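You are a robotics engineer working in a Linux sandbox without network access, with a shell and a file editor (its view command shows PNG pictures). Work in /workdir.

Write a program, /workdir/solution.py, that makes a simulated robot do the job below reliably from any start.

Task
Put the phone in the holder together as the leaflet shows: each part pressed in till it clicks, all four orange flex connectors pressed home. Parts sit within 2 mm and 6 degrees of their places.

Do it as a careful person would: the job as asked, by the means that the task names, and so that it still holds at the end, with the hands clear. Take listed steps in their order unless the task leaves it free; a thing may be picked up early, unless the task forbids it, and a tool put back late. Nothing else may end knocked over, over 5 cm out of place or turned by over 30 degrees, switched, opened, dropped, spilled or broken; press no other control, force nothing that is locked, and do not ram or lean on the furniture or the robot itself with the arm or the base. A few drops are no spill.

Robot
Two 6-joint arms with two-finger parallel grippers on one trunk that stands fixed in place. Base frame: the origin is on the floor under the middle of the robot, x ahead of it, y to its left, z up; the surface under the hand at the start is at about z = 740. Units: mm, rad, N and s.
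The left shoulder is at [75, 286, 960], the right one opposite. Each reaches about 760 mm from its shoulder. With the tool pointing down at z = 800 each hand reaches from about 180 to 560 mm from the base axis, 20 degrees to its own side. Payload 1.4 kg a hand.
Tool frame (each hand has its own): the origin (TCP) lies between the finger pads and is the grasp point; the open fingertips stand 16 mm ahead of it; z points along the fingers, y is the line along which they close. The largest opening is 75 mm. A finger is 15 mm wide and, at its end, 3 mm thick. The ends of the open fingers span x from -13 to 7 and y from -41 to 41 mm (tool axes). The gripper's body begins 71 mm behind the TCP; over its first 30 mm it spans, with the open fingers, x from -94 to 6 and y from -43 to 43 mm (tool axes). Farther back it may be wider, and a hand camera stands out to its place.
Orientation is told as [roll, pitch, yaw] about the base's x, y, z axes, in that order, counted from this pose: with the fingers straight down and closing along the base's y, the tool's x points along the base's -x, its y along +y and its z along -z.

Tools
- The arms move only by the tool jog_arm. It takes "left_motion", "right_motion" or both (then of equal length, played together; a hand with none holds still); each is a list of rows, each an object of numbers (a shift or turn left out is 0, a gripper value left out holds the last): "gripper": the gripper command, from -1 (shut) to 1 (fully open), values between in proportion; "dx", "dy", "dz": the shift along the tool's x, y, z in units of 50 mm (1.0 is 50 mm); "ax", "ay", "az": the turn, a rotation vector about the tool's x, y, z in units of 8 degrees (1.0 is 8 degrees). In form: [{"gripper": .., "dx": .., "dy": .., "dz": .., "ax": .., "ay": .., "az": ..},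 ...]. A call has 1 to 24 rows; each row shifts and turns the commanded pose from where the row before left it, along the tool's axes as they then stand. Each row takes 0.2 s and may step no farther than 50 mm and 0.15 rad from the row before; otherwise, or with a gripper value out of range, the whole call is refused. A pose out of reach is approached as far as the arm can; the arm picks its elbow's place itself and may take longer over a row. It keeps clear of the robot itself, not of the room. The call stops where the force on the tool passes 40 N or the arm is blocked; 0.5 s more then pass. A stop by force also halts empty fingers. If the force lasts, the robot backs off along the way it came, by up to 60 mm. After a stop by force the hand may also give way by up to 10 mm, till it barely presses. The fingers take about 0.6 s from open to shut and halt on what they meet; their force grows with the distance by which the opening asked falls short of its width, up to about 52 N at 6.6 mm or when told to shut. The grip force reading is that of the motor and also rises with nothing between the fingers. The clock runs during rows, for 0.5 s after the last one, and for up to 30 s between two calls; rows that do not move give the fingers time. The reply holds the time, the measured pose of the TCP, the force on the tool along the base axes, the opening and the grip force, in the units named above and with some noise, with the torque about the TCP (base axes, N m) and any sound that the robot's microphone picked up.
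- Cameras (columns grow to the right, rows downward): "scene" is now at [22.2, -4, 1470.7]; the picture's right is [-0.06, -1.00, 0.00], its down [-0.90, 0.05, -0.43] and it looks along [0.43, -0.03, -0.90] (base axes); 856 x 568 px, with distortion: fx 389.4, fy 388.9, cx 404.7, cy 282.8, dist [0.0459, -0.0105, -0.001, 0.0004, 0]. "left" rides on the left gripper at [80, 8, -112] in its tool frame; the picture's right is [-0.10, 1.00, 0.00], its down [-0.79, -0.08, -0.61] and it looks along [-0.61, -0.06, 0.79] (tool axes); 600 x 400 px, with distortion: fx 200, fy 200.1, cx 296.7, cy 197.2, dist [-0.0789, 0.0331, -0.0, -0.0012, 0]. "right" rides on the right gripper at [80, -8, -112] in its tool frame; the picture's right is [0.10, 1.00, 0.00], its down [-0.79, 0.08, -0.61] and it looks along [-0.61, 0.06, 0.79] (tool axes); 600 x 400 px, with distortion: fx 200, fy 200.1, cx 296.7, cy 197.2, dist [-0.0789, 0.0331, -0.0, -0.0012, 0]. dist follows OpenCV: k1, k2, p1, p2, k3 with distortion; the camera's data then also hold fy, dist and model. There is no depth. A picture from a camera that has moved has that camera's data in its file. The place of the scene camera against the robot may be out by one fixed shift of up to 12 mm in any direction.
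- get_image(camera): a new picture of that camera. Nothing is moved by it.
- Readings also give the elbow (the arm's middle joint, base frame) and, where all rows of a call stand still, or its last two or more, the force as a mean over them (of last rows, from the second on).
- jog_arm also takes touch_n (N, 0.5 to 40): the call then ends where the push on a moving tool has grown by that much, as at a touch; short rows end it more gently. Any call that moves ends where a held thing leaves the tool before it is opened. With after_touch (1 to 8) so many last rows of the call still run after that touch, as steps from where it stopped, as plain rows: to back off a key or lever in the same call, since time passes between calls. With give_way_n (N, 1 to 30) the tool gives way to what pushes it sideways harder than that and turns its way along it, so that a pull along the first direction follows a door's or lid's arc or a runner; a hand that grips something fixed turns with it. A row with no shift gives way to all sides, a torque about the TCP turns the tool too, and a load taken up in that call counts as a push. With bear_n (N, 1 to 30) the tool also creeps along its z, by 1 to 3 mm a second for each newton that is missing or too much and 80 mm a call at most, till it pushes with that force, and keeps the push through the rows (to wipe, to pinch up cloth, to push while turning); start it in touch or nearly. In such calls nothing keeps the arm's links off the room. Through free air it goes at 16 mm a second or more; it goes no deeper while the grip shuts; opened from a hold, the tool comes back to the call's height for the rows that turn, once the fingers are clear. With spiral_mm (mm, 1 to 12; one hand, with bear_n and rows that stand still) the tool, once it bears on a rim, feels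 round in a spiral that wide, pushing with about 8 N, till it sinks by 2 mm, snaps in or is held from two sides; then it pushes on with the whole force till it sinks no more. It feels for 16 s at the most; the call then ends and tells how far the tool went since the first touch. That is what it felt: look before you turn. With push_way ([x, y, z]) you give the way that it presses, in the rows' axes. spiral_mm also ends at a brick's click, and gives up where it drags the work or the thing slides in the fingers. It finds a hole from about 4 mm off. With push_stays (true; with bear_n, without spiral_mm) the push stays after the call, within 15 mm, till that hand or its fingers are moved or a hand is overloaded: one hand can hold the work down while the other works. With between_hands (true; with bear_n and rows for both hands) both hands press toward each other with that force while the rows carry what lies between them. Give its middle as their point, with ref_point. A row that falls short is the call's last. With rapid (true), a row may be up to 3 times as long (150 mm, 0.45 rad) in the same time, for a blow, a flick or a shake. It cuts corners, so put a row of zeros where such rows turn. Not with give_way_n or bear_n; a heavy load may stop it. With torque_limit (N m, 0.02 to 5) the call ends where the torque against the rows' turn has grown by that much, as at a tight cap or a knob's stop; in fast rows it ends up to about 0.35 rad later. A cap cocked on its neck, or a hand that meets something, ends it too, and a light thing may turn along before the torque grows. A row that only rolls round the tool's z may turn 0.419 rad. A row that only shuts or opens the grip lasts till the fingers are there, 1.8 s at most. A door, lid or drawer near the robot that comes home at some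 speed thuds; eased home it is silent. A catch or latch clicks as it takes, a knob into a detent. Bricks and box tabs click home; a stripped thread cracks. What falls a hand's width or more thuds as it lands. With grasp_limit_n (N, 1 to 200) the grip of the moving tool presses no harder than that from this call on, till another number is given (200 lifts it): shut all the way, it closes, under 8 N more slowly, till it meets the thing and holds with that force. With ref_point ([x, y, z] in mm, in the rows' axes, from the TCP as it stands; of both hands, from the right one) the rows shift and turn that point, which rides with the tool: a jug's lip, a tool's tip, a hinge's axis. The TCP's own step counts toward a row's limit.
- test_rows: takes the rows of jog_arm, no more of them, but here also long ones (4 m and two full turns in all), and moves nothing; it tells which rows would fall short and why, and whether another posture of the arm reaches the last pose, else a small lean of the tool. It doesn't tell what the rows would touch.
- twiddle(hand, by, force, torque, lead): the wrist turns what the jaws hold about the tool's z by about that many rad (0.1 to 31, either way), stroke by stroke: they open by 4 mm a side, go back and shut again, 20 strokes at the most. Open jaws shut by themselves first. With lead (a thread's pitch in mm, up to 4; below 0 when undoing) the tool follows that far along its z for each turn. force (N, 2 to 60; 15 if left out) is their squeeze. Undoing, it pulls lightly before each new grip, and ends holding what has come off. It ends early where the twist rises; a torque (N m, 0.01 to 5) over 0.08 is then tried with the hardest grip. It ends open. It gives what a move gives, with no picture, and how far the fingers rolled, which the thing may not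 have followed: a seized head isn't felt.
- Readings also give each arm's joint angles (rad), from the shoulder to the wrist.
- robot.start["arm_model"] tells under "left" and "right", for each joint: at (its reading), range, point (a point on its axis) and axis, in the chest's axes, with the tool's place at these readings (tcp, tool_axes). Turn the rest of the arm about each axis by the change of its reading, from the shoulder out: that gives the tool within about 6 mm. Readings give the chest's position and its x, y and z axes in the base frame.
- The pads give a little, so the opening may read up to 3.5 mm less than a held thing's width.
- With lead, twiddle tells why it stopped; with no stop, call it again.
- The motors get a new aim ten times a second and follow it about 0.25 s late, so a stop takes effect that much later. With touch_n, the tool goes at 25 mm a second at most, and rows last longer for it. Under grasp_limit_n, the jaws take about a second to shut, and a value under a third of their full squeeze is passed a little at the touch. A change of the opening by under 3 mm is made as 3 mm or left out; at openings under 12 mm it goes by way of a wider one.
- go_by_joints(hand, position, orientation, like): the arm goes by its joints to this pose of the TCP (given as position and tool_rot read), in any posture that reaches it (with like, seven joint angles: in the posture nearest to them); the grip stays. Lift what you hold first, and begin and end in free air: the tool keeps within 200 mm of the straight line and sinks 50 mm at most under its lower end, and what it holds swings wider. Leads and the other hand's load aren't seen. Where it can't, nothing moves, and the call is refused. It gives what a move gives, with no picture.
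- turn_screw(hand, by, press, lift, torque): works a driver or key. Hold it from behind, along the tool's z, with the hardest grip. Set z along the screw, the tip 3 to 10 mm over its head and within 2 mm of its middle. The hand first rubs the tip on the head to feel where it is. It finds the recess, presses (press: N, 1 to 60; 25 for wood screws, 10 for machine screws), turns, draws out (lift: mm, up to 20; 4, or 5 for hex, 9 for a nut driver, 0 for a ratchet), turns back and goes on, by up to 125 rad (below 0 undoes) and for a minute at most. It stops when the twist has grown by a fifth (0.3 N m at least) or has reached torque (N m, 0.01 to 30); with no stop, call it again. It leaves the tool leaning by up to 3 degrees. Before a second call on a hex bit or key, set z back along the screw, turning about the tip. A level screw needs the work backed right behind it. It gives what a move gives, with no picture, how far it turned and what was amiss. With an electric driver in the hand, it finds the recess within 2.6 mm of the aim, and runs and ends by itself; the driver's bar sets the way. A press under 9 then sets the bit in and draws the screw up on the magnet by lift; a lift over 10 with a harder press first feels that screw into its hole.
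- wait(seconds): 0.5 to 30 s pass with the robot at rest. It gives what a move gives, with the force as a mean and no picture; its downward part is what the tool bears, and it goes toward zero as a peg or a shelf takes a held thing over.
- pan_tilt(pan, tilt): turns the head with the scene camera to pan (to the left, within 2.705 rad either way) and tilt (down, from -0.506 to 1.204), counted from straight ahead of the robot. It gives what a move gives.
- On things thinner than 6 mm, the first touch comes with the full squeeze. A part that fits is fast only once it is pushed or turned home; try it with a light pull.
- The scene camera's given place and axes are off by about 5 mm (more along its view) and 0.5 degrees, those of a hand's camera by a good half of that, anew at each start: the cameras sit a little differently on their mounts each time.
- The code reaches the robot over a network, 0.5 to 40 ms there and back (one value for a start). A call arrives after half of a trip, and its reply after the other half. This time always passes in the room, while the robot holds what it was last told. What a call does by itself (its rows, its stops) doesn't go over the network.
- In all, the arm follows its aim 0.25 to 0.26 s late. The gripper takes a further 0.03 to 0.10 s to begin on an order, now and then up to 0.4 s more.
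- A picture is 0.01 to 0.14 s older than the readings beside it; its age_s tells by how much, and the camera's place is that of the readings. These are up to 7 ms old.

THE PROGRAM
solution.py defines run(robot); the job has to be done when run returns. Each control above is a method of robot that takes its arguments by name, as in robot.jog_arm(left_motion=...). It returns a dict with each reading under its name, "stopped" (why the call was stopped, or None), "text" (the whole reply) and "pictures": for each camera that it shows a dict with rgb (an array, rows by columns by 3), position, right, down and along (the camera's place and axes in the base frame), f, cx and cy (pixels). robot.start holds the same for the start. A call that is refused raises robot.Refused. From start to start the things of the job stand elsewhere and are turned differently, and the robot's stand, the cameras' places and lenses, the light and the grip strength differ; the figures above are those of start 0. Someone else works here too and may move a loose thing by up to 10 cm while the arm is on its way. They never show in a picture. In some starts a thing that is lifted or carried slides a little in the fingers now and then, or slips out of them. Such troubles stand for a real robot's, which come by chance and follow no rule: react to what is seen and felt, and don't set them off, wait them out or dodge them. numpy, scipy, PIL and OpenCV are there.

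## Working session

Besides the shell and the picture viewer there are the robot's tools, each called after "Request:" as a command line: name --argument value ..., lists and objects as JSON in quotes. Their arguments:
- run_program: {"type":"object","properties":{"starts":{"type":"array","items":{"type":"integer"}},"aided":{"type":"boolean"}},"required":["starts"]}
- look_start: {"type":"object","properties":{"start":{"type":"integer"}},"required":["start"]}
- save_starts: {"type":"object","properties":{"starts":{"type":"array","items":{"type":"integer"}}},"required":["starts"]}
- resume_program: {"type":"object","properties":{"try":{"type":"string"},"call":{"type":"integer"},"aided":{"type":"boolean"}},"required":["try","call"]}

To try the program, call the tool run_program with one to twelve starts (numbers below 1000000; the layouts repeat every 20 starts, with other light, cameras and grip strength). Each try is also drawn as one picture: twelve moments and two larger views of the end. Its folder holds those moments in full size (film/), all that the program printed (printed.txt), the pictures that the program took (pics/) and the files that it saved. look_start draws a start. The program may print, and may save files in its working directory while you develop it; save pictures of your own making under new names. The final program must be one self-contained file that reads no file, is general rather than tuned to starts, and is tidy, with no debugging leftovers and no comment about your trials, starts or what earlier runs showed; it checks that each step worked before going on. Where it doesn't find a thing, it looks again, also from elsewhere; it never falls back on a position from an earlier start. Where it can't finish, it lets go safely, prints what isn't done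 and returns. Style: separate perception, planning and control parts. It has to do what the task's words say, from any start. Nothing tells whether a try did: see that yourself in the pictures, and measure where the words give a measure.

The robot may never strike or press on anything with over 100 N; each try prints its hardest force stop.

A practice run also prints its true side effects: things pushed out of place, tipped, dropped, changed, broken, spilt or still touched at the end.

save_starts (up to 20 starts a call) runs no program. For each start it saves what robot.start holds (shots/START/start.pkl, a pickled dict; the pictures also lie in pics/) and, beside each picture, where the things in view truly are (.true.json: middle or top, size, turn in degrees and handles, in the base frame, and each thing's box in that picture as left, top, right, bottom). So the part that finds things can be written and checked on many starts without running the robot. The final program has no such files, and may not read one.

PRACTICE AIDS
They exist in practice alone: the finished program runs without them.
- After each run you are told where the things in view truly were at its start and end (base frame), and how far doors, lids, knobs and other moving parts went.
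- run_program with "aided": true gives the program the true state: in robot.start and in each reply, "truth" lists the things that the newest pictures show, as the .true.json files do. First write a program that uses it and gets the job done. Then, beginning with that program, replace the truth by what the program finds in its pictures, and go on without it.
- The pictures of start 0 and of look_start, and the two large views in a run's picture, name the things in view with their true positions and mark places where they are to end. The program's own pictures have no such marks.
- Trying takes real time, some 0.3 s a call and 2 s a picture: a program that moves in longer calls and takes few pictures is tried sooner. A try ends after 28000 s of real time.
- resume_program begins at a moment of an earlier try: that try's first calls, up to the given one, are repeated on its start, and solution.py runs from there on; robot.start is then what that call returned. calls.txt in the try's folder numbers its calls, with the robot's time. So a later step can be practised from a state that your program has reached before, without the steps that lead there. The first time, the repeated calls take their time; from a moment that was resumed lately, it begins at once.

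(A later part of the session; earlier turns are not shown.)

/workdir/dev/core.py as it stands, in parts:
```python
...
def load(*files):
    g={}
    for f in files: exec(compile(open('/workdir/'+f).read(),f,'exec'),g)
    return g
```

```bash
cd /workdir && python - <<'EOF'
import pickle,numpy as np
for run in ('046_start520','046_start521','046_start524','046_start523'):
    LOG,PICS=pickle.load(open(f'runs/{run}/log.pkl','rb'))
    for i,(c,k,o) in enumerate(LOG):
        if k.get('grasp_limit_n')==3:
            s='left' if 'left_motion' in k else 'right'
            L=[LOG[j][2] for j in (i,i+1,i+2) if LOG[j][0]!='get_image']
            print(run,i,[(x['clock'],x[s+'_gripper_width'],x[s+'_gripper_force']) for x in L])
A=np.load('/tmp/camp.npy'); m=(A[:,2]<872)&(A[:,0]>=192)&(A[:,0]<192+(872-A[:,2])*0.5); print(m.sum(),len(A)); print(A[m][::max(1,m.sum()//15)].round(1))
EOF
for r in 520 521 524; do grep -E "  sw (1[0-9]) |SWING|held" runs/046_start$r/notes.txt | cut -c1-120; done
```

```text
046_start520 44 [(92.6, 15.5, 4.4), (98.0, 15.5, 4.4), (99.3, 15.5, 4.1)]
046_start520 124 [(361.6, 17.7, 3.0), (362.6, 24.7, 0.0), (364.4, 17.5, 6.3)]
046_start520 126 [(364.4, 17.5, 6.3), (365.4, 24.5, 0.1), (367.2, 17.5, 6.9)]
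046_start520 128 [(367.2, 17.5, 6.9), (368.2, 24.5, 0.0), (369.8, 17.7, 6.0)]
046_start520 130 [(369.8, 17.7, 6.0), (371.3, 0.0, 19.7), (372.4, 0.0, 19.3)]
046_start520 189 [(627.9, 8.7, 5.3), (633.2, 8.7, 5.2), (636.2, 8.7, 5.6)]
046_start520 217 [(681.8, 6.1, 2.9), (687.1, 6.1, 2.7), (690.1, 6.1, 3.4)]
046_start521 46 [(104.0, 11.7, 2.6), (109.3, 11.7, 2.4), (110.2, 11.7, 2.0)]
046_start521 77 [(167.2, 11.7, 3.8), (172.5, 11.7, 3.5), (173.8, 11.7, 3.7)]
046_start521 115 [(271.6, 7.8, 25.3), (272.6, 14.8, 0.1), (273.7, 8.6, 4.0)]
046_start521 117 [(273.7, 8.6, 4.0), (279.0, 8.6, 3.4), (280.4, 8.6, 3.6)]
046_start521 159 [(404.1, 9.0, 2.5), (409.4, 9.0, 2.3), (414.8, 9.0, 2.6)]
046_start524 47 [(103.9, 22.4, 6.7), (109.3, 22.4, 6.6), (111.0, 22.4, 6.3)]
046_start524 78 [(165.6, 22.1, 11.3), (167.4, 32.5, 0.0), (169.4, 22.5, 5.8)]
046_start524 80 [(169.4, 22.5, 5.8), (174.8, 22.5, 6.7), (175.8, 22.5, 5.9)]
046_start524 118 [(271.9, 6.0, 6.3), (276.9, 6.0, 5.8), (279.1, 6.0, 6.6)]
046_start524 140 [(313.7, 5.7, 6.4), (319.1, 5.7, 6.4), (320.4, 5.7, 5.9)]
046_start523 61 [(129.8, 6.1, 4.0), (135.2, 6.1, 4.1), (138.4, 6.1, 4.1)]
046_start523 105 [(242.5, 19.4, 19.4), (247.9, 19.8, 6.2), (249.2, 19.8, 6.1)]
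69 34639
[[ 2.177e+02 -2.776e+02  7.996e+02  2.800e+00 -6.000e-01 -7.000e-01
  -0.000e+00]
 [ 1.926e+02 -1.367e+02  8.688e+02  2.100e+00  5.000e-01 -0.000e+00
   3.000e-01]
 [ 2.033e+02  3.210e+02  8.274e+02  2.700e+00 -2.000e-01 -5.000e-01
  -4.000e-01]
 [ 2.017e+02 -1.818e+02  8.514e+02  2.400e+00  1.000e-01 -3.000e-01
  -0.000e+00]
 [ 2.026e+02 -1.895e+02  8.492e+02  2.400e+00  1.000e-01 -3.000e-01
   1.000e-01]
 [ 2.045e+02  3.208e+02  8.247e+02  2.700e+00 -2.000e-01 -5.000e-01
  -3.000e-01]
 [ 1.939e+02  2.910e+01  8.678e+02  1.900e+00  6.000e-01  0.000e+00
   0.000e+00]
 [ 2.003e+02 -1.896e+02  8.491e+02  2.400e+00  1.000e-01 -3.000e-01
   1.000e-01]
 [ 2.209e+02  1.539e+02  8.041e+02  2.500e+00 -3.000e-01 -6.000e-01
   0.000e+00]
 [ 2.201e+02  4.327e+02  8.072e+02  2.600e+00 -2.000e-01 -6.000e-01
  -4.000e-01]
 [ 2.023e+02 -1.806e+02  8.510e+02  2.400e+00  1.000e-01 -3.000e-01
  -0.000e+00]
 [ 1.943e+02  1.832e+02  8.659e+02  2.300e+00  4.000e-01 -0.000e+00
  -0.000e+00]
 [ 2.015e+02 -1.895e+02  8.530e+02  2.400e+00  1.000e-01 -3.000e-01
   1.000e-01]
 [ 1.961e+02  2.343e+02  8.224e+02  2.700e+00 -2.000e-01 -5.000e-01
   2.000e-01]
 [ 1.972e+02  2.335e+02  8.072e+02  2.700e+00 -3.000e-01 -5.000e-01
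   2.000e-01]
 [ 2.210e+02  1.659e+02  8.082e+02  2.500e+00 -2.000e-01 -6.000e-01
   1.000e-01]
 [ 2.211e+02  1.661e+02  8.076e+02  2.500e+00 -2.000e-01 -6.000e-01
   1.000e-01]
 [ 2.169e+02  7.640e+01  8.082e+02  2.400e+00 -1.000e-01 -6.000e-01
   2.000e-01]]
93 c45 p13 SWING tin shield left [-113.7 145.6 10.3] [-118.3 178.5 9.4] -81.6 [0.1 -0.6 -0.8]
102 c49 p14 held [-0.7 0.6 1 0.9 -1.8 -0.6] T[-0.3 1.6 2.6] y6 t69/69
110 c54 p14   sw 13 [256.2 190.1 757] [2.4 -1.3 -2.4] 15.5 ([257.0, 173.0, 753.0], 87)
370 c131 p39 SWING tin shield left [-71.3 288.4 8.8] [-34.6 294.6 8] 9.5 [-0.6 -0.1 -0.8]
371 c132 p39 >> stopped in row 4 (left hand): the held thing left the tool; the commanded pose is now the measured one
371 c132 p39 TROUBLE the left arm stopped: stopped in row 4 (left hand): the held thing left the tool; the commanded pos
628 c190 p57 SWING light sensor left [-122.9 274.3 8.5] [-89.4 277.2 8.5] 5.0 [-0.6 0 -0.8]
638 c194 p58 held [-0.6 0.2 -0.5 -0.4 -0.6 0.6] T[-0.5 0.2 1.2] y2 t69/69
647 c199 p58   sw 12 [261.7 276.8 786.6] [-0.7 1.5 2.3] 8.7 ([248.0, 273.0, 765.0], 69)
647 c199 p58   sw 13 [296.8 280.4 772.1] [-4.2 -1.4 1.9] 7.8 ([279.0, 276.0, 751.0], 147)
682 c218 p64 SWING light sensor left [-124.8 216 8.8] [-87.1 212.1 8.5] -6.0 [-0.6 0.1 -0.8]
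692 c222 p65 held [0 0.2 -0.4 -0.5 -0.4 0.4] T[0 0.4 -0.6] y0 t112/69
707 c230 p65   sw 12 [258.5 217.5 783.2] [-0.3 0.3 2.4] 6.1 ([244.0, 214.0, 759.0], 112)
707 c230 p65   sw 14 [296.3 215.9 773.1] [-6.7 0.2 4.5] 6.1 ([274.0, 213.0, 754.0], 5)
104 c47 p13 SWING main camera left [-60.4 280.3 9.5] [-66.7 318.1 9.1] 99.0 [0.1 -0.6 -0.8]
112 c51 p14 held [-4.4 -2.2 -1.9 0.2 -1.2 0.5] T[0.6 0.7 0.2] y1 t69/69
128 c59 p14   sw 14 [458.9 431.3 765.1] [-5.5 -5.7 3.1] 11.7 ([462.0, 409.0, 755.0], 151)
167 c78 p20 SWING main camera left [-60.4 280.3 9.5] [-66.7 318.1 9.1] 99.0 [0.1 -0.6 -0.8]
176 c82 p21 held [-0.1 0.5 -0.8 0.1 -0.7 0.1] T[-0.5 0.8 -0.8] y1 t111/69
185 c87 p21   sw 14 [456.5 431.5 763.1] [-5.7 -6.1 2.8] 11.7 ([460.0, 409.0, 753.0], 22)
274 c118 p30 SWING brass shield right [-56.4 -230.2 9.7] [-51 -268.4 8] -81.6 [-0.1 0.6 -0.8]
282 c122 p31 held [1.3 0 1.6 1.5 -0.5 -0.9] T[0.5 -0.5 0] y-2 t70/69
287 c124 p31 >> stopped in row 9 (right hand): the held thing left the tool; the commanded pose is now the measured one
287 c124 p31   sw 15 [473.5 -162.3 757.9] [-0.6 0.4 1.4] 0.4 ([470.0, -133.0, 749.0], 132)
295 c127 p31 TROUBLE the right arm stopped: stopped in row 9 (right hand): the held thing left the tool; the commanded p
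404 c160 p40 SWING brass shield right [-56.5 -229.1 11.8] [-50.7 -270.4 8] -81.6 [-0.1 0.6 -0.8]
417 c164 p41 held [1.1 -0.6 -0.4 0.2 -0.1 -0.5] T[0.7 -2.2 1.4] y-2 t109/69
430 c171 p41   sw 15 [475.8 -178.3 756.4] [-5 1.5 2] 9.0 ([476.0, -163.0, 753.0], 14)
104 c48 p13 SWING loudspeaker right [-53.6 -250.2 10.5] [-59.1 -210.8 8.8] 97.5 [0.1 -0.6 -0.8]
113 c52 p14 held [-1.2 -4.3 -2 2.3 0.7 -0.5] T[0.3 0.3 0.2] y-1 t69/68
126 c59 p14   sw 15 [409.8 -252.5 762] [-3.1 -4.9 3.8] 22.5 ([419.0, -273.0, 758.0], 146)
169 c81 p20 SWING loudspeaker right [-53.6 -250.2 10.5] [-59.1 -210.8 8.8] 97.5 [0.1 -0.6 -0.8]
178 c85 p21 held [-0.1 -0.6 -0.3 0.5 0.1 -0.1] T[0.1 0.8 1] y1 t114/69
191 c92 p21   sw 15 [409 -258.4 763.5] [-2.6 -9.7 3.4] 22.5 ([418.0, -280.0, 761.0], 35)
272 c119 p30 SWING selfie camera left [-106.1 156.3 10] [-137.5 151.8 10] 8.0 [0.6 0.1 -0.8]
279 c122 p31 held [0.4 -1.1 -0.8 -1.3 0.1 0.4] T[-2.1 0 2.2] y0 t69/68
288 c126 p32 held [0.1 0.9 -0.3 -0.2 -0.2 0.4] T[0.7 -0.3 2.4] y0 t1/0
314 c141 p34 SWING selfie camera left [-106.1 156.3 10] [-137.5 151.8 10] 8.0 [0.6 0.1 -0.8]
323 c145 p35 held [-1.3 0.7 -0.8 0.5 1.1 0.1] T[-0.8 -0.4 -0.5] y-5 t67/68
326 c147 p35 >> stopped in row 7 (left hand): the held thing left the tool; the commanded pose is now the measured one
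326 c147 p35   sw 13 [346.3 96.2 765.6] [-0.9 2.7 -3.6] 4.5 ([365.0, 105.0, 746.0], 90)
328 c148 p35 >> stopped in row 3 (left hand): the held thing left the tool; the commanded pose is now the measured one
328 c148 p35 TROUBLE the left arm stopped: stopped in row 3 (left hand): the held thing left the tool; the commanded pos
```

```bash
cd /workdir; ls; wc -l src/*; cat mk.sh; cat src/g_plan.py
```

```text
__pycache__
dev
mk.sh
pics
runs
shots
solution.py
src
src_old1
start0
    12 src/a_head.py
   130 src/a_model.py
    42 src/a_place.py
   270 src/b_render.py
   132 src/c_align.py
   342 src/d_arm.py
   215 src/e_world.py
   372 src/f_find.py
   329 src/g_plan.py
   415 src/h_job.py
  2259 total
#!/bin/bash
cd /workdir; for f in src/a_head.py src/a_model.py src/a_place.py src/[b-z]_*.py "$@"; do cat $f; echo; echo; done > solution.py; python -m py_compile solution.py
# ---------------------------------------------------------------------------
# Planning
# ---------------------------------------------------------------------------

LEANS = (0.0, 0.15, 0.3, 0.45, 0.6, -0.15, -0.3, -0.45, -0.6)
CLEARANCES = ((9, 2.5, 0), (6, 2.5, 0.6), (6, 1.5, 1.6), (4, 1, 3))    # room in the jaws, room round them, cost
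CATCH = 1.2           # a part rests this far above its seat till it is pressed
SEAT_SHIFT, SEAT_TURN = 1.6, 0.08       # how well a part must lie to be pressed
PART_GAP, FINGER_GAP = 1.0, 1.8         # the least room under a part and under a finger when letting go
OTHER_WAY_ROUND = 3.0   # the cost of seating a part in another turn than the nearest
REPEAT_COST = 0.75      # the cost of a grip like an earlier one; it counts twice if that one missed
PINCH_COST = 4.0        # the cost of a grip that may catch what the part lies on
RELAY_COST = 5.0        # the cost of putting a part down to grip it anew
MAT_END, LEAFLET_SLOPE = 90.0, 0.65     # the hand keeps off the leaflet, which stands behind the mats
HAND_CORNERS = np.array([(x, y, z) for x, z in ((-94, -71), (-60, -40), (-4.5, 16), (95, -95), (6, 16))
                         for y in (-45, 45)], float)

BODY_FRONT, BODY_TOP = 192.0, 872.0     # the hand and its camera keep off the robot's own stand
CAMERA_AT = (80, 0, -112)

Grasp = namedtuple("Grasp", "hold width opening cost at_end lean")
Transfer = namedtuple("Transfer", "arm grasp target cost sweep", defaults=[None])


@functools.lru_cache(maxsize=None)
def finger_points(narrow, wide):
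    """Points on the undersides of both fingers between two openings (tool axes)."""
    profile = np.array([(6.5, -9.6, 7.7), (6.5, TIP, 2.6), (FAR_EDGE, TIP, 2.6), (-18.9, 1.8, 6), (-30, -11, 9)])
    points = []
    for start, end in zip(profile, profile[1:]):
        for x, z, thickness in np.linspace(start, end, 9):
            for y in np.linspace(narrow / 2, wide / 2 + thickness, math.ceil((wide - narrow) / 2 + thickness)):
                points += [(x, y, z), (x, -y, z)]
    return np.array(points)


def least_opening(width):
    return max(width + 4, 13.0)


def release_opening(tool, width, relief):
    """How wide the fingers can open at this pose to let go."""
    roomy = [width + room for room in (7, 10)
             if relief.rise_needed(apply(tool, finger_points(width, width + room)), 1.5) < -FINGER_GAP - 0.7]
    return min(max([least_opening(width), *roomy]), 75.0)


def strain(arm, tool):
    """A cost for bringing the arm to this pose; infinite where it cannot or must not go."""
    hand = apply(tool, HAND_CORNERS)
    if (hand[:, 0] > MAT_END + LEAFLET_SLOPE * hand[:, 2]).any():
        return math.inf
    joints, miss = arm.joints_for(tool, Calibration.MIDDLE)
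    room = np.minimum(joints - arm.kinematics.limits[0], arm.kinematics.limits[1] - joints)
    if miss > 0.1 or room.min() < 0.08 or joints[ELBOW] < LEAST_BEND:
        return math.inf
    x, _, z = apply(arm.kinematics.forward(joints)[0], [CAMERA_AT, (6, 43, -71), (6, -43, -71)]).T
    if ((x < BODY_FRONT) & (z < BODY_TOP)).any():
        return math.inf
    return 4 * max(0.0, 0.95 - joints[ELBOW]) + 4 * max(0.0, 0.25 - room.min()) + 0.5 * max(0.0, joints[0] - 0.7)


def grasp_frame(part, turn, lean, slide, height):
    """The tool's pose in a part's frame: pads centred slide ahead, lowest corner at height."""
    axes = rotation((0, 0, turn)) @ rotation((0, -lean, 0)) @ TOOL_DOWN
    corner = np.array([NEAR_EDGE if lean >= 0 else FAR_EDGE, 0, TIP])
    wedge = min(NEAR_EDGE - FAR_EDGE, (part.flank - max(height, 0)) / max(math.tan(abs(lean)), 1e-3))
    ahead = slide - math.copysign(0.47 * wedge, lean)
    return pose((ahead * math.cos(turn), ahead * math.sin(turn), height) - axes @ corner, axes)


def grip_offsets(part, reach):
    """Where along a part the pads may lie, as shares of its reach, and whether that is its very end."""
    offsets = [] if part.round else [(share, False) for share in (0.3, 0.6) if share * reach <= 8]
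    if reach < 12:
        offsets.append((0.6 if part.round else 1 + 1.5 / reach, True))
    return [(0.0, False)] + [(sign * share, at_end) for share, at_end in offsets for sign in (-1, 1)]


def may_pinch(relief, tool, width, opening):
    """Whether the fingers could come down too far here, and would then shut on something else."""
    shut, wide = (apply(raised(tool, -2), finger_points(gap, gap)) for gap in (width - 0.25, opening))
    return relief.rise_needed(shut, 0) > 0 > relief.rise_needed(wide, 0)


def grasps(part, at, relief):
    """The ways to grip a part that lies at this pose without touching anything else."""
    wanted = min(part.flank - 2.4, 1.5)
    for turn in np.linspace(0, 2 * math.pi, 12 if part.round else 4, endpoint=False):
        along, width = part.size[:2] if abs(math.cos(turn)) > 0.5 else part.size[1::-1]
        for lean, (share, at_end) in itertools.product(LEANS, grip_offsets(part, along / 2)):
            if width > 65 or at_end and lean:
                continue
            tool = at @ grasp_frame(part, turn, lean, share * along / 2, wanted)
            repeats = sum(np.linalg.norm(twist_between(tool, earlier) * (1, 1, 0, 30, 30, 30)) < 6
                          for earlier in part.grips + part.misses)
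            cost = (2.5 * abs(lean) + 0.5 * (lean < 0) + 1.2 * abs(share) + 2 * at_end
                    + 6 * abs(tool[2, 1]) + 3 * max(0.0, 0.85 + tool[2, 2]) + REPEAT_COST * repeats)
            for room, margin, tightness in CLEARANCES:
                opening = max(width + room, 13.0)
                rise = max(0.0, relief.rise_needed(apply(tool, finger_points(width, opening)), margin)) / at[2, 2]
                if wanted + rise <= max(part.flank - 1.8, 0.01):
                    hold = inverse(grasp_frame(part, turn, lean, share * along / 2, wanted + rise))
                    risky = may_pinch(relief, at @ inverse(hold), width, opening)
                    yield Grasp(hold, width, opening, cost + tightness + PINCH_COST * risky, at_end, lean)
                    if not risky:
                        break


def release_pose(target, hold, width, relief):
    """The tool's pose for letting go over target, and how far the part then drops."""
    tool = target @ inverse(hold)
    fingers = apply(tool, finger_points(width, least_opening(width)))
    drop = max(PART_GAP, relief.rise_needed(fingers) + FINGER_GAP)
    return raised(tool, drop), drop


def best_transfer(arms, at, options, targets, relief, favoured=None, bound=math.inf):
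    """The cheapest way to take a part from at to one of the targets [(pose, cost)], or None."""
    candidates = []
    for grasp, (target, extra) in itertools.product(options, targets):
        release, drop = release_pose(target, grasp.hold, grasp.width, relief)
        turned = abs(yaw_of(release @ pose(axes=TOOL_DOWN)))
        if turned < 2.6:
            cost = grasp.cost + extra + 0.6 * (drop - PART_GAP) + 0.5 * turned
            candidates += [(cost + 0.6 * (arm is not favoured), arm, grasp, target, release) for arm in arms]
    best, known = None, {}
    for cost, arm, grasp, target, release in sorted(candidates, key=lambda candidate: candidate[0]):
        if cost >= bound:
            break
        for tool in (at @ inverse(grasp.hold), release):
            key = (arm.side, tool[:3, :3].round(2).tobytes(), tool is release, target[:2, 3].tobytes())
            if cost < bound:
                cost += known[key] if key in known else known.setdefault(key, strain(arm, tool))
        if cost < bound:
            best, bound = Transfer(arm, grasp, target, cost), cost
    return best


def seat_targets(part, at):
    """The poses from which the part can be pressed home; the least turn from at costs nothing."""
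    period, seat = 2 * math.pi / part.turns, raised(part.seat, CATCH)
    nearest = round(wrapped(yaw_of(at) - yaw_of(seat)) / period)
    return [(seat @ flat_pose(0, 0, 0, (nearest + k) * period), OTHER_WAY_ROUND * (k > 0)) for k in range(part.turns)]


def off_seat(part):
    """How far a part lies off its seat, as a share of what is allowed before pressing."""
    off = inverse(part.seat) @ part.pose
    turn = abs(wrapped(yaw_of(off), 2 * math.pi / part.turns))
    swing = turn * np.linalg.norm(part.size[:2]) / 2
    return max(np.linalg.norm(off[:2, 3]) / SEAT_SHIFT, turn / SEAT_TURN, swing / SEAT_SHIFT)


def can_be_dragged(part):
    """Whether a part lies a little beside its seat, and would slide there under a fingertip."""
    off = (part.pose - part.seat)[:3, 3]
    return abs(off[2]) < 4 and 1.0 < np.linalg.norm(off[:2]) < min(7.0, 0.45 * part.size[:2].min())


def has_room(relief, spot, radius, allowance=0.1):
    """Whether nothing round a spot stands higher than it by more than allowance."""
    points = np.array([(r * math.cos(a), r * math.sin(a), 0) for r in np.linspace(0, radius, 12)
                       for a in np.linspace(0, 2 * math.pi, 60)])
    return relief.rise_needed(points + spot, 3) < allowance


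def at_frame_wall(point):
    return point[2] < FRAME_TOP + 2 and abs((np.abs(point[:2]) - FRAME_HALF).max()) < 6


def resting_places(world, part):
    """Free places where the part can be put down between two grips."""
    relief = Relief(world.bodies(part))
    radius = np.linalg.norm(part.size[:2]) / 2
    if part.flank < 1.5:
        spots = [(*other.post[:3, 3], 0.0) for other in world.parts.values()
                 if min(other.size[:2]) > 0.65 * min(part.size[:2])]
        radius += 4
    else:
        spots = [(x, y, 0.0, 0.0) for x in (-72 - radius, -110 - radius) for y in (0, -60, 60)]
        radius += 10
    return [flat_pose(*spot) for spot in spots if has_room(relief, spot[:3], radius)]


def hanging(part, grasp):
    """For a hand that leans the other way than it gripped: its pose with the pads' middle at the
    origin, and how far the part's free end then hangs down."""
    pads = (NEAR_EDGE - 1.2 if grasp.lean > 0 else FAR_EDGE + 1.2, 0, TIP - 0.8)
    tool = pose(axes=rotation((0, grasp.lean, 0)) @ TOOL_DOWN) @ inverse(pose(pads))
    return tool, -apply(tool @ grasp.hold, part.box)[:, 2].min()


def sweeps(world, part, grasp, relief):
    """The ways to turn the held part over, each as a cost and the tool's poses.

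    The fingers pass astride a free post, which folds the part's hanging end back.
    """
    tool, depth = hanging(part, grasp)
    low, way = POST + 1 + part.flank / 2, math.copysign(1, grasp.lean)
    high = max(low, MAT + 2.5 + depth)
    for owner, quarter in itertools.product(world.parts.values(), (0, 1, -1)):
        along, across = np.roll(POST_SHARE * owner.size[:2], quarter) / 2
        post, room = flat_pose(*owner.post[:2, 3], 0, yaw_of(owner.post) + quarter * math.pi / 2), grasp.width / 2
        path = [(-along - depth / 2 - 6, high), (-along, high), (depth - along, low), (along + depth + 12, low)]
        if room > across + 0.8 and relief.under(owner.post[:3, 3]) < POST + 0.1:
            poses = [post @ pose((way * ahead, 0, height)) @ tool for ahead, height in path]
            fingers = np.concatenate([apply(at, finger_points(grasp.width, grasp.width)) for at in poses])
            landing = apply(post, (way * (along + depth + 10), 0, MAT))
            if relief.rise_needed(fingers, 0) < 0 and has_room(relief, landing, depth + 4):
                yield 0.5 * abs(quarter) + 1.5 * max(0.0, 3.5 - room + across), poses


def best_turn_over(world, arms, part, options, relief, favoured):
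    """The way to grip a part and sweep it over a post, or None."""
    def cost(choice):
        arm, grasp = choice
        return grasp.cost - min(hanging(part, grasp)[1], 7) - min(grasp.width, 11) + 0.6 * (arm is not favoured)

    steep = [grasp for grasp in options if abs(grasp.lean) == max(LEANS)]
    for arm, grasp in sorted(itertools.product(arms, steep), key=cost):
        if strain(arm, part.pose @ inverse(grasp.hold)) < 2:
            for _, poses in sorted(sweeps(world, part, grasp, relief), key=lambda sweep: sweep[0]):
                if poses[0][1, 3] * arm.sign > 0 and strain(arm, poses[0]) + strain(arm, poses[-1]) < 2:
                    return Transfer(arm, grasp, None, 0.0, poses)
    return None


def plan_lay_down(world, arm, part):
    """The pose, leaning sideways, in which to let go of a part that is held by its faces."""
    height = np.linalg.norm(part.size[:2]) / 2 + 2
    tools = [tool_pose(place[:3, 3] + height * UP, yaw) @ pose(axes=rotation((roll, 0, 0)))
             for place in resting_places(world, part) for yaw in (0.0, 0.8, -0.8) for roll in (0.6, -0.6)]
    return min(tools, key=lambda tool: strain(arm, tool) + np.linalg.norm(twist_between(arm.tool, tool) * LEVER) / 300)


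def plan_transfer(world, arms, part, favoured):
    """How to bring a part to its seat, or else to a place from which it can be brought there.

    For a part that lies upside down, a plan with a sweep turns it over.
    """
    relief = Relief(world.bodies(part))
    options = list(grasps(part, part.pose, relief))
    doubt = 2 * RELAY_COST * (tilt_of(part.pose) > 0.17)
    targets = [(target, cost + doubt) for target, cost in seat_targets(part, part.pose)]
    if part.upside_down:
        best = best_turn_over(world, arms, part, options, relief, favoured)
    else:
        firm = [grasp for grasp in options if not grasp.at_end]
        best = best_transfer(arms, part.pose, firm, targets, relief, favoured)
    if best and (part.upside_down or best.cost < RELAY_COST + 2):
        return best, relief
    for place in resting_places(world, part):
        for turn in (0.0, 0.6, -0.6, 1.57, -1.57):
            rest = place @ flat_pose(0, 0, 0, turn)
            bound = (best.cost if best else math.inf) - RELAY_COST
            first = best_transfer(arms, part.pose, options, [(raised(rest, 0.3), 0.0)], relief, favoured, bound)
            if first:
                firm = [grasp for grasp in grasps(part, rest, relief) if not grasp.at_end]
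                targets = seat_targets(part, rest)
                second = best_transfer(arms, rest, firm, targets, relief, first.arm, bound - first.cost)
                if second:
                    best = first._replace(cost=first.cost + second.cost + RELAY_COST)
                    break
    if best is None:
        raise Trouble(f"no way was found to grip the {part.name} and bring it to its seat")
    return best, relief


def pressing_pose(spot, yaw, lean):
    """The tool with the lowest part of its shut fingers on spot."""
    contact = NEAR_EDGE if lean > 0 else FAR_EDGE if lean < 0 else (NEAR_EDGE + FAR_EDGE) / 2
    return tool_pose(spot, yaw, lean) @ pose((-contact, 0, 0))


def plan_press(arms, spot, relief, favoured, yaws=(0.0, 0.5, -0.5, 1.57, -1.57), lean_cost=3.5, failed=()):
    """The arm and the pose with which to press on spot; poses like those that failed are shunned."""
    best = (math.inf, None, None)
    for arm, yaw, lean in itertools.product(arms, yaws, LEANS):
        tool = pressing_pose(spot, yaw, lean)
        cost = lean_cost * abs(lean) + 0.5 * (lean != 0) + 0.5 * (lean < 0) + 0.2 * abs(yaw)
        cost += 0.3 * np.linalg.norm(twist_between(arm.tool, tool)[3:]) if arm is favoured else 0.9
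        cost += 3 * max(0.0, relief.rise_needed(apply(tool, finger_points(-SHUT_OVERLAP, -SHUT_OVERLAP))))
        cost += 0.7 * sum(np.linalg.norm(twist_between(other, tool)[3:]) < 0.35 for other in failed)
        if cost < best[0]:
            cost += strain(arm, tool)
            if cost < best[0]:
                best = (cost, arm, tool)
    if best[1] is None:
        raise Trouble(f"no hand can press at {np.round(spot)}")
    return best[1:]


def plan_push(arms, stop, shift, relief, favoured):
    """The arm, and the poses between which its shut fingers push the phone's frame off a stop."""
    spot, outward = BY_STOPS[stop], OUTWARD[stop]
    yaws = (1.57, -1.57) if outward[0] < 0 else (0.0,)      # the fingers' far edge slopes too much to push with
    arm, tool = plan_press(arms, spot + 14 * outward, relief, favoured, yaws)
    fingers = apply(tool, finger_points(-SHUT_OVERLAP, -SHUT_OVERLAP)) - spot
    start, end = (clearance - (fingers[fingers[:, 2] < height] @ outward).min()
                  for clearance, height in ((max(shift @ outward, 0) + 7, 12), (-9, 5)))
    return arm, shifted(tool, start * outward), shifted(tool, end * outward)


def viewpoint(arms, spot, favoured, close=False):
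    """The arm and the pose from which a hand's camera looks steeply down on spot (x, y, z).

    Leaning the hand ahead brings its camera down for a close look.
    """
    height, leans, sight = (38.0, (0.6, 0.45, 0.3, 0.15, 0.0), -0.75) if close else (47.0, LEANS[:4], -0.385)
    best = (math.inf, None, None)
    for arm, yaw, lean in itertools.product(arms, (0.0, 0.8, -0.8, 1.57, -1.57), leans):
        tool = tool_pose((0, 0, height), yaw, lean)
        camera = tool @ arm.mount
        ray = camera[:3, :3] @ (0, sight, 1)
        tool = shifted(tool, spot - camera[:3, 3] - ray * (spot[2] - camera[2, 3]) / ray[2])
        cost = 4 * abs(lean - leans[0]) + 0.4 * abs(yaw) + 0.6 * (arm is not favoured)
        if cost < best[0]:
            best = min(best, (cost + strain(arm, tool), arm, tool), key=lambda choice: choice[0])
    if best[1] is None:
        raise Trouble(f"no hand can look at {np.round(spot)}")
    return best[1:]


def nearest_reachable(arm, spots, height):
    """The tool's pose over the first of these spots that the arm reaches with ease."""
    poses = [(tool_pose((*spot, height), lean=lean), 0.3 * k + 6 * lean)
             for k, spot in enumerate(spots) for lean in LEANS[:3]]
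    return min(poses, key=lambda choice: choice[1] + strain(arm, choice[0]))[0]
```

```bash
cd /workdir; cat src/h_job.py
```

```text
# ---------------------------------------------------------------------------
# Control: the job
# ---------------------------------------------------------------------------

HOVER, CARRY = 14.0, 44.0       # the fingertips' height over what is looked at, and when crossing over
DRAG_FORCE = 10.0
PLAY, FLEX = 1.0, 0.35          # how far the readings move while the fingertips stay: at once, and per newton
PRESS_FORCES = (12, 19, 25, 29, 31, 33)
SWAYS = [(1, 0), (-1, 0), (0, 1), (0, -1), (0, 0)]


class Job:
    def __init__(self, robot):
        self.robot, self.world, self.sounds = robot, World(), []
        self.arms = [Arm(robot, side, self.sounds) for side in ("left", "right")]
        self.active = self.arms[0]

    # -- getting about --------------------------------------------------------

    def park(self, arm):
        """Take a hand up and back to its own side."""
        rest = arm.calibration.to_workplace @ tool_pose((240, 340 * arm.sign, TABLE + 190))
        arm.move(raised(arm.tool, max(0.0, 80 - tip_of(arm.tool)[2])), rest, rest=0)

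    def use(self, arm):
        if self.active is not arm:
            self.park(self.active)
        self.active = arm

    def go(self, arm, goal, **options):
        """Approach a pose from wherever the hand is, crossing over at carrying height."""
        self.use(arm)
        here, via = arm.tool, []
        twist = twist_between(here, goal)
        if np.linalg.norm(twist[:2]) > 12 or np.linalg.norm(twist[3:]) > 0.25:
            start, end = (raised(p, max(0.0, CARRY - tip_of(p)[2])) for p in (here, raised(goal, RUN_UP_LENGTH)))
            via = [start, start, end, end]
            if tip_of(start)[2] > CARRY + 40:
                via.insert(-2, raised(end, 40))
        return arm.approach(goal, via, **options)

    def look(self, arm, held=(), view=None):
        """Take a picture with a hand's camera and find where that camera is."""
        view = view or snapshot(arm)
        locate_camera(arm, self.world, view, held)
        even_out(view, self.world.bodies())
        return view

    def look_at(self, spot, close=False, loose=()):
        """Look at a spot; loose lists point sets round what cannot tell where the camera is."""
        arm, tool = viewpoint(self.arms, np.asarray(spot, float), self.active, close)
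        self.go(arm, tool, opening=75)
        return self.look(arm, [apply(inverse(arm.tool), points) for points in loose])

    # -- getting to know the place and the hands ---------------------------------

    def get_bearings(self):
        for arm in self.arms:
            self.park(arm)
        for pan, tilt in ((None, None), (0.0, 1.1), (0.4, 1.0), (-0.4, 1.0), (0.0, 0.85)):
            if pan is not None:
                self.robot.pan_tilt(pan=pan, tilt=tilt)
            workplace = find_workplace(self.world, self.robot.get_image(camera="scene")["pictures"]["scene"])
            if workplace is not None:
                break
        else:
            raise Trouble("the holder and the mats are not to be seen")
        for arm in self.arms:
            arm.calibration = Calibration(arm.kinematics, workplace)
        for arm in self.arms[::-1]:
            self.calibrate(arm)

    def calibrate(self, arm):
        """Find a hand's camera on the hand, the hand in the workplace, and its fingertips' height."""
        self.use(arm)
        arm.move(nearest_reachable(arm, [(-70 - 20 * k, (60 + 25 * k) * arm.sign) for k in range(5)], 120),
                 rest=2, opening=75)
        view = snapshot(arm)
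        fit_mount(arm, [view], [])
        self.look(arm, view=view)
        bare = [(x, y * arm.sign) for x, y in ((-100, 85), (-125, 95), (-88, 100))]
        arm.approach(nearest_reachable(arm, [(-135, 75 * arm.sign)], 55))
        views = [self.look(arm)]
        arm.grip(16)
        arm.play([{}])
        views.append(self.look(arm))
        fit_mount(arm, views, self.world.bodies())
        arm.grip(0)
        touch = raised(nearest_reachable(arm, bare, -5), 5)
        arm.approach(raised(touch, 20))
        self.look(arm)
        arm.approach(raised(touch, 3))
        arm.push_on(8)
        self.look(arm)
        height = apply(arm.tool, [(NEAR_EDGE, 0, TIP), (FAR_EDGE, 0, TIP)])[:, 2].min()
        sight = (0, 0, TIP) - arm.mount[:3, 3]
        remount(arm, shifted(arm.mount, -sight * height / sight[2]))
        arm.leave()

    # -- finding parts ---------------------------------------------------------------

    def search(self, part):
        """Look for a part: where it was lost, on its own mat, round the holder, on the other mat."""
        side = math.copysign(1, part.post[1, 3])
        rounds = [([(x, 225 * side) for x in (-80, -20, 40)], mat_region(side)),
                  ([(-110, 0), (-15, 45), (-15, -45), (45, 0)], (-185, 100, -125, 125)),
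                  ([(x, -225 * side) for x in (-80, -20, 40)], mat_region(-side)),
                  ([(x, y * side) for x in (-130, 30) for y in (160, 300)], mat_region(side))]
        if part.last_seen is not None:
            x, y = part.last_seen
            near = (max(x - 70, -185), min(x + 70, 100), y - 70, y + 70)
            rounds.insert(0, ([(x, y), (x - 35, y + 25), (x - 35, y - 25)], near))
        for spots, region in rounds:
            survey(self.world, part, [self.look_at((*spot, 0)) for spot in spots], region)
            if part.pose is not None:
                part.side_in_doubt = part.may_have_tumbled
                return
        part.misses.clear()

    def check_side(self, part):
        """Look closely at a part that may have tumbled, to see which side is up."""
        part.side_in_doubt = False
        views = [self.look_at(part.pose[:3, 3] + (0, y, 0), close=True) for y in (-12, 12)]
        part.pose = fit_part(self.world, part, part.pose, views)
        part.upside_down = marks_shown(self.world, part, views) < MARKED - 0.05 * part.sweeps

    # -- moving parts ------------------------------------------------------------------

    def transfer(self, part):
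        """Take a part to its seat, or to a place from which it can be gripped better."""
        try:
            plan, relief = self.hover_over(part)
            start, hold = part.pose, self.pick_up(plan.arm, part, plan.grasp, lightly=bool(plan.sweep))
        except Trouble:
            if part.pose is not None:
                part.lose(None if len(part.misses) == 2 else part.pose[:2, 3])
            raise
        arm, width = plan.arm, plan.grasp.width
        part.lose(start[:2, 3])
        try:
            if plan.sweep:
                self.turn_over(arm, part, hold, plan.sweep)
            else:
                self.put_down(arm, part, hold, width, plan.target, relief)
        except Trouble:
            part.lose(tip_of(arm.tool))
            if arm.holds(width):
                self.put_down(arm, part, hold, width, start, relief)
            elif arm.holds_flat(part.thickness):
                self.lay_down(arm, part)
            raise

    def hover_over(self, part):
        """Plan a transfer, and see from just over the part that the plan still holds."""
        for _ in range(4):
            plan, relief = plan_transfer(self.world, self.arms, part, self.active)
            arm, grasp, planned = plan.arm, plan.grasp, part.pose
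            self.go(arm, raised(planned @ inverse(grasp.hold), HOVER), opening=max(grasp.opening, 26))
            view = self.look(arm)
            confirm(self.world, part, view)
            keep_track(self.world, view, part)
            if part.pose is None:
                raise Trouble(f"the {part.name} is no longer where it was")
            relief = Relief(self.world.bodies(part))
            fingers = apply(part.pose @ inverse(grasp.hold), finger_points(grasp.width, grasp.opening))
            if (np.linalg.norm(twist_between(planned, part.pose) * (1, 1, 1, 20, 20, 20)) < 4
                    and relief.rise_needed(fingers) < 0.7):
                break
        return plan, relief

    def pick_up(self, arm, part, grasp, lightly):
        """Grip a part; returns its pose in the tool frame."""
        tool = part.pose @ inverse(grasp.hold)
        part.grips.append(tool)
        part.misses.append(tool)
        error = arm.approach(raised(tool, 1.5), tolerance=1.3, opening=grasp.opening)
        arm.push_on(max(0.5, 1.9 + error[2]))
        hold = pose((inverse(arm.tool) @ part.pose)[:3, 3] * (1, 0, 1), grasp.hold[:3, :3])
        if lightly:
            arm.grip_lightly(grasp.width, grasp.opening)
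        else:
            arm.grip(0)
        arm.leave()
        if arm.holds(grasp.width):
            part.misses.clear()
            return hold
        if arm.holds_flat(part.thickness) and not at_frame_wall(tip_of(arm.tool)):
            self.lay_down(arm, part)
        else:
            arm.grip(grasp.opening)
        raise Trouble(f"the fingers missed the {part.name}")

    def lay_down(self, arm, part):
        """Let a part that has rolled on edge between the fingers tip over in a free place."""
        tool = plan_lay_down(self.world, arm, part)
        part.lose(tip_of(tool))
        part.misses.clear()
        self.go(arm, tool, stride=20)
        arm.grip(30)

    def turn_over(self, arm, part, hold, sweep):
        """Sweep the lightly held part over a post along these poses of the tool, and let it go."""
        part.sweeps += 1
        self.go(arm, raised(sweep[0], HOVER + 4), stride=20)
        self.look(arm, held=[apply(hold, part.box * 1.05)])
        arm.approach(sweep[0], tolerance=1.0)
        arm.move(*sweep[1:], stride=4, rest=3)
        arm.grip(arm.opening + 12)
        part.upside_down = False
        part.lose(tip_of(sweep[-1]))
        self.back_off()

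    def put_down(self, arm, part, hold, width, target, relief):
        """Carry the held part to target, let it go, and see where it has come to lie."""
        release = release_pose(target, hold, width, relief)[0]
        self.go(arm, raised(release, 6), stride=30)
        view = self.look(arm, held=[apply(hold, part.box * 1.05)])
        hold = in_hand(self.world, part, arm.tool, hold, view)
        release = release_pose(target, hold, width, relief)[0]
        arm.approach(release, tolerance=0.65)
        if not arm.holds(width):
            raise Trouble(f"the {part.name} slipped out")
        let_go = arm.tool @ hold
        arm.grip(release_opening(release, width, relief))
        arm.leave()
        arm.approach(raised(release, HOVER))
        if width < 26:
            arm.grip(30)
        self.observe(arm, part, pose((*let_go[:2, 3], target[2, 3]), target[:3, :3]))

    def observe(self, arm, part, *expected):
        """See where a part lies that the hand has just left; its place is unknown if it is not there."""
        part.pose = expected[0]
        view = self.look(arm)
        part.pose, part.views = best_fit(self.world, part, expected, view), [view]
        if part.pose[2, 3] > PLATE and rides_on_stop(frame_shifts(self.world, view)) and self.seat_frame():
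            return part.lose(expected[0][:2, 3])
        doubtful = evidence(self.world, part, part.pose, [view])[1] < CONVINCING
        if doubtful or part.over_seat and off_seat(part) > 0.6 and part.size[:2].max() < 16:
            part.views.append(self.look_at(part.pose[:3, 3], close=True))
            part.pose = fit_part(self.world, part, part.pose, part.views)
        if max(evidence(self.world, part, part.pose, [view])[1] for view in part.views) < PRESENT:
            part.lose(expected[0][:2, 3])

    def seat_frame(self):
        """Push the phone's frame back wherever it rides on a stop of the holder; returns whether it did."""
        pushes = np.zeros(len(BY_STOPS))
        for _ in range(12):
            shifts = frame_shifts(self.world, self.look_at((0, 0, FLOOR), loose=[frame_rim(4.0)]))
            if not rides_on_stop(shifts):
                return pushes.any()
            stop = np.argmax((shifts * (UP + 2 * OUTWARD)).sum(1) - 1.5 * pushes)
            pushes[stop] += 1
            arm, start, end = plan_push(self.arms, stop, shifts[stop], Relief([self.world.fixed]), self.active)
            try:
                self.use(arm)
                arm.grip(0)
                self.go(arm, start, tolerance=1.2)
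                arm.move(end, stride=4)
                arm.move(start, stride=8)
            except Trouble:
                self.back_off()
        raise Trouble("the phone's frame does not lie in its holder")

    # -- pressing ------------------------------------------------------------------------

    def press(self, arm, gap, sway=0.0):
        """Press down ever harder till something clicks; at last a share of the force goes to all sides."""
        arm.touch_down(gap)
        for force in PRESS_FORCES:
            if not arm.latched and arm.force[2] < PRESS_FORCES[-1] - 3:
                arm.bear(-force * UP)
        if sway and not arm.latched:
            arm.bear(*[24 * np.array([sway * x, sway * y, -1]) for x, y in SWAYS for _ in range(2)])
        arm.leave()

    def put_fingers_over(self, part):
        """Bring a shut hand to just over the middle of a part; returns the arm and its pose in touch."""
        top = apply(part.pose, (0, 0, part.size[2] if part.flank > 1.5 else part.flank + 1.2))
        arm, tool = plan_press(self.arms, top, Relief(self.world.bodies(part)), self.active,
                               lean_cost=6.0 if part.small else 3.5, failed=part.presses)
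        self.use(arm)
        arm.grip(0)
        if arm.opening > 3:
            arm.grip(75)
            part.lose(tip_of(arm.tool))
            raise Trouble(f"the {part.name} was left hanging in the fingers")
        if np.linalg.norm(twist_between(arm.tool, tool) * (1, 1, 0, 100, 100, 100)) > 35:
            self.go(arm, raised(tool, HOVER))
            self.look(arm)
        error = self.go(arm, raised(tool, 2), tolerance=0.8 if part.small else 1.3)
        return arm, tool, 2 + error[2]

    def lift_off(self, arm, tool, part, *expected):
        """Take the fingers off a part and, unless it has clicked home, see where it lies."""
        arm.approach(raised(tool, HOVER))
        if not arm.latched:
            arm.grip(40)
            self.observe(arm, part, *expected)

    def press_home(self, part):
        arm, tool, gap = self.put_fingers_over(part)
        part.presses.append(tool)
        self.press(arm, gap, 0.2)
        self.lift_off(arm, tool, part, part.pose)
        part.side_in_doubt = part.may_have_tumbled and len(part.presses) % 3 == 0 and not self.sounds

    def drag(self, part):
        """Slide a part towards its seat under the shut fingers."""
        way = (part.seat - part.pose)[:3, 3] * (1, 1, 0)
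        arm, tool, gap = self.put_fingers_over(part)
        arm.touch_down(gap)
        arm.bear(-DRAG_FORCE * UP)
        start = tip_of(arm.tool)
        for pull in np.arange(0.1, 1.0, 0.04) * DRAG_FORCE:
            arm.bear(pull * unit(way) - DRAG_FORCE * UP)
            moved = (tip_of(arm.tool) - start) @ unit(way) - PLAY - pull * FLEX
            if moved > np.linalg.norm(way) or arm.force[2] < 0 or arm.latched:
                break
        arm.bear(-DRAG_FORCE * UP)
        arm.move(raised(arm.tool, RUN_UP_LENGTH))
        self.lift_off(arm, tool, part, *[shifted(part.pose, share * way) for share in (1, 0.5, 0)])

    def fit_in(self, part):
        """Bring a part to its seat and press it home, starting over from wherever it gets to."""
        failure, transfers, presses, drags, vain = None, 0, 0, 0, 0
        self.sounds.clear()
        for _ in range(40):
            if vain > 2:
                raise Trouble(f"the {part.name} is not to be found")
            try:
                if part.pose is None:
                    self.search(part)
                    vain += part.pose is None
                elif part.side_in_doubt:
                    self.check_side(part)
                elif part.upside_down:
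                    self.transfer(part)
                elif presses < (1 if self.sounds else 3) and off_seat(part) < 1 + 0.2 * max(0, transfers - 2):
                    presses += 1
                    self.press_home(part)
                elif drags + (part.flank > 1.5) < transfers and can_be_dragged(part):
                    drags, presses = drags + 1, 0
                    self.drag(part)
                else:
                    transfers, presses = transfers + 1, 0
                    self.transfer(part)
            except Trouble as trouble:
                failure = trouble
                self.back_off()
            if self.active.latched:
                part.settle_in()
                return
        raise failure or Trouble(f"the {part.name} does not click home")

    def back_off(self):
        """Let go of whatever is held and lift the hand."""
        arm = self.active
        with contextlib.suppress(Trouble):
            if arm.opening > 1:
                arm.grip(arm.opening + 4)
        for _ in range(6):
            with contextlib.suppress(Trouble):
                arm.move(raised(arm.tool, max(3.0, CARRY - tip_of(arm.tool)[2])), stride=10)
                arm.resume()
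                if tip_of(arm.tool)[2] > CARRY - 6:
                    return

    def plug_in(self, flap):
        """Sweep an open connector down from behind with the shut fingers, and press it home."""
        self.sounds.clear()
        for _ in range(4):
            along, relief = flap.hinge[:3, 1], Relief([self.world.fixed])
            arm, tool = plan_press(self.arms, apply(flap.hinge, (0, PLUG_AT, 0)), relief, self.active, (0.0,))
            behind = shifted(tool, 5 * UP - along * (PLUG_AT + 12))
            try:
                self.use(arm)
                arm.grip(0)
                self.go(arm, raised(behind, HOVER))
                self.look(arm)
                arm.approach(behind, tolerance=1.3)
                arm.move(shifted(tool, 5 * UP + along * 4.5), stride=6)
                arm.approach(raised(tool, 3), tolerance=1.1)
                self.press(arm, 4.0)
                arm.approach(raised(tool, HOVER))
                arm.grip(40)
                flap.angle = flap_angle(self.world, flap, self.look(arm))
            except Trouble:
                self.back_off()
            if flap.angle < 0.4:
                flap.angle, flap.done = 0.0, True
                return
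        raise Trouble(f"the {flap.name} does not stay down")

    def assemble(self):
        self.get_bearings()
        for name in ORDER:
            if name in self.world.parts:
                self.fit_in(self.world.parts[name])
            else:
                self.plug_in(self.world.connectors[name])
        self.seat_frame()


def run(robot):
    job = Job(robot)
    try:
        job.assemble()
    except (Trouble, robot.Refused) as trouble:
        things = {**job.world.parts, **job.world.connectors}
        left = [name for name in ORDER if not things[name].done] or ["seating the frame"]
        print(f"Stopped: {trouble}. Not done: {', '.join(left)}.")
    with contextlib.suppress(Trouble, robot.Refused):
        job.back_off()
        job.park(job.active)
```

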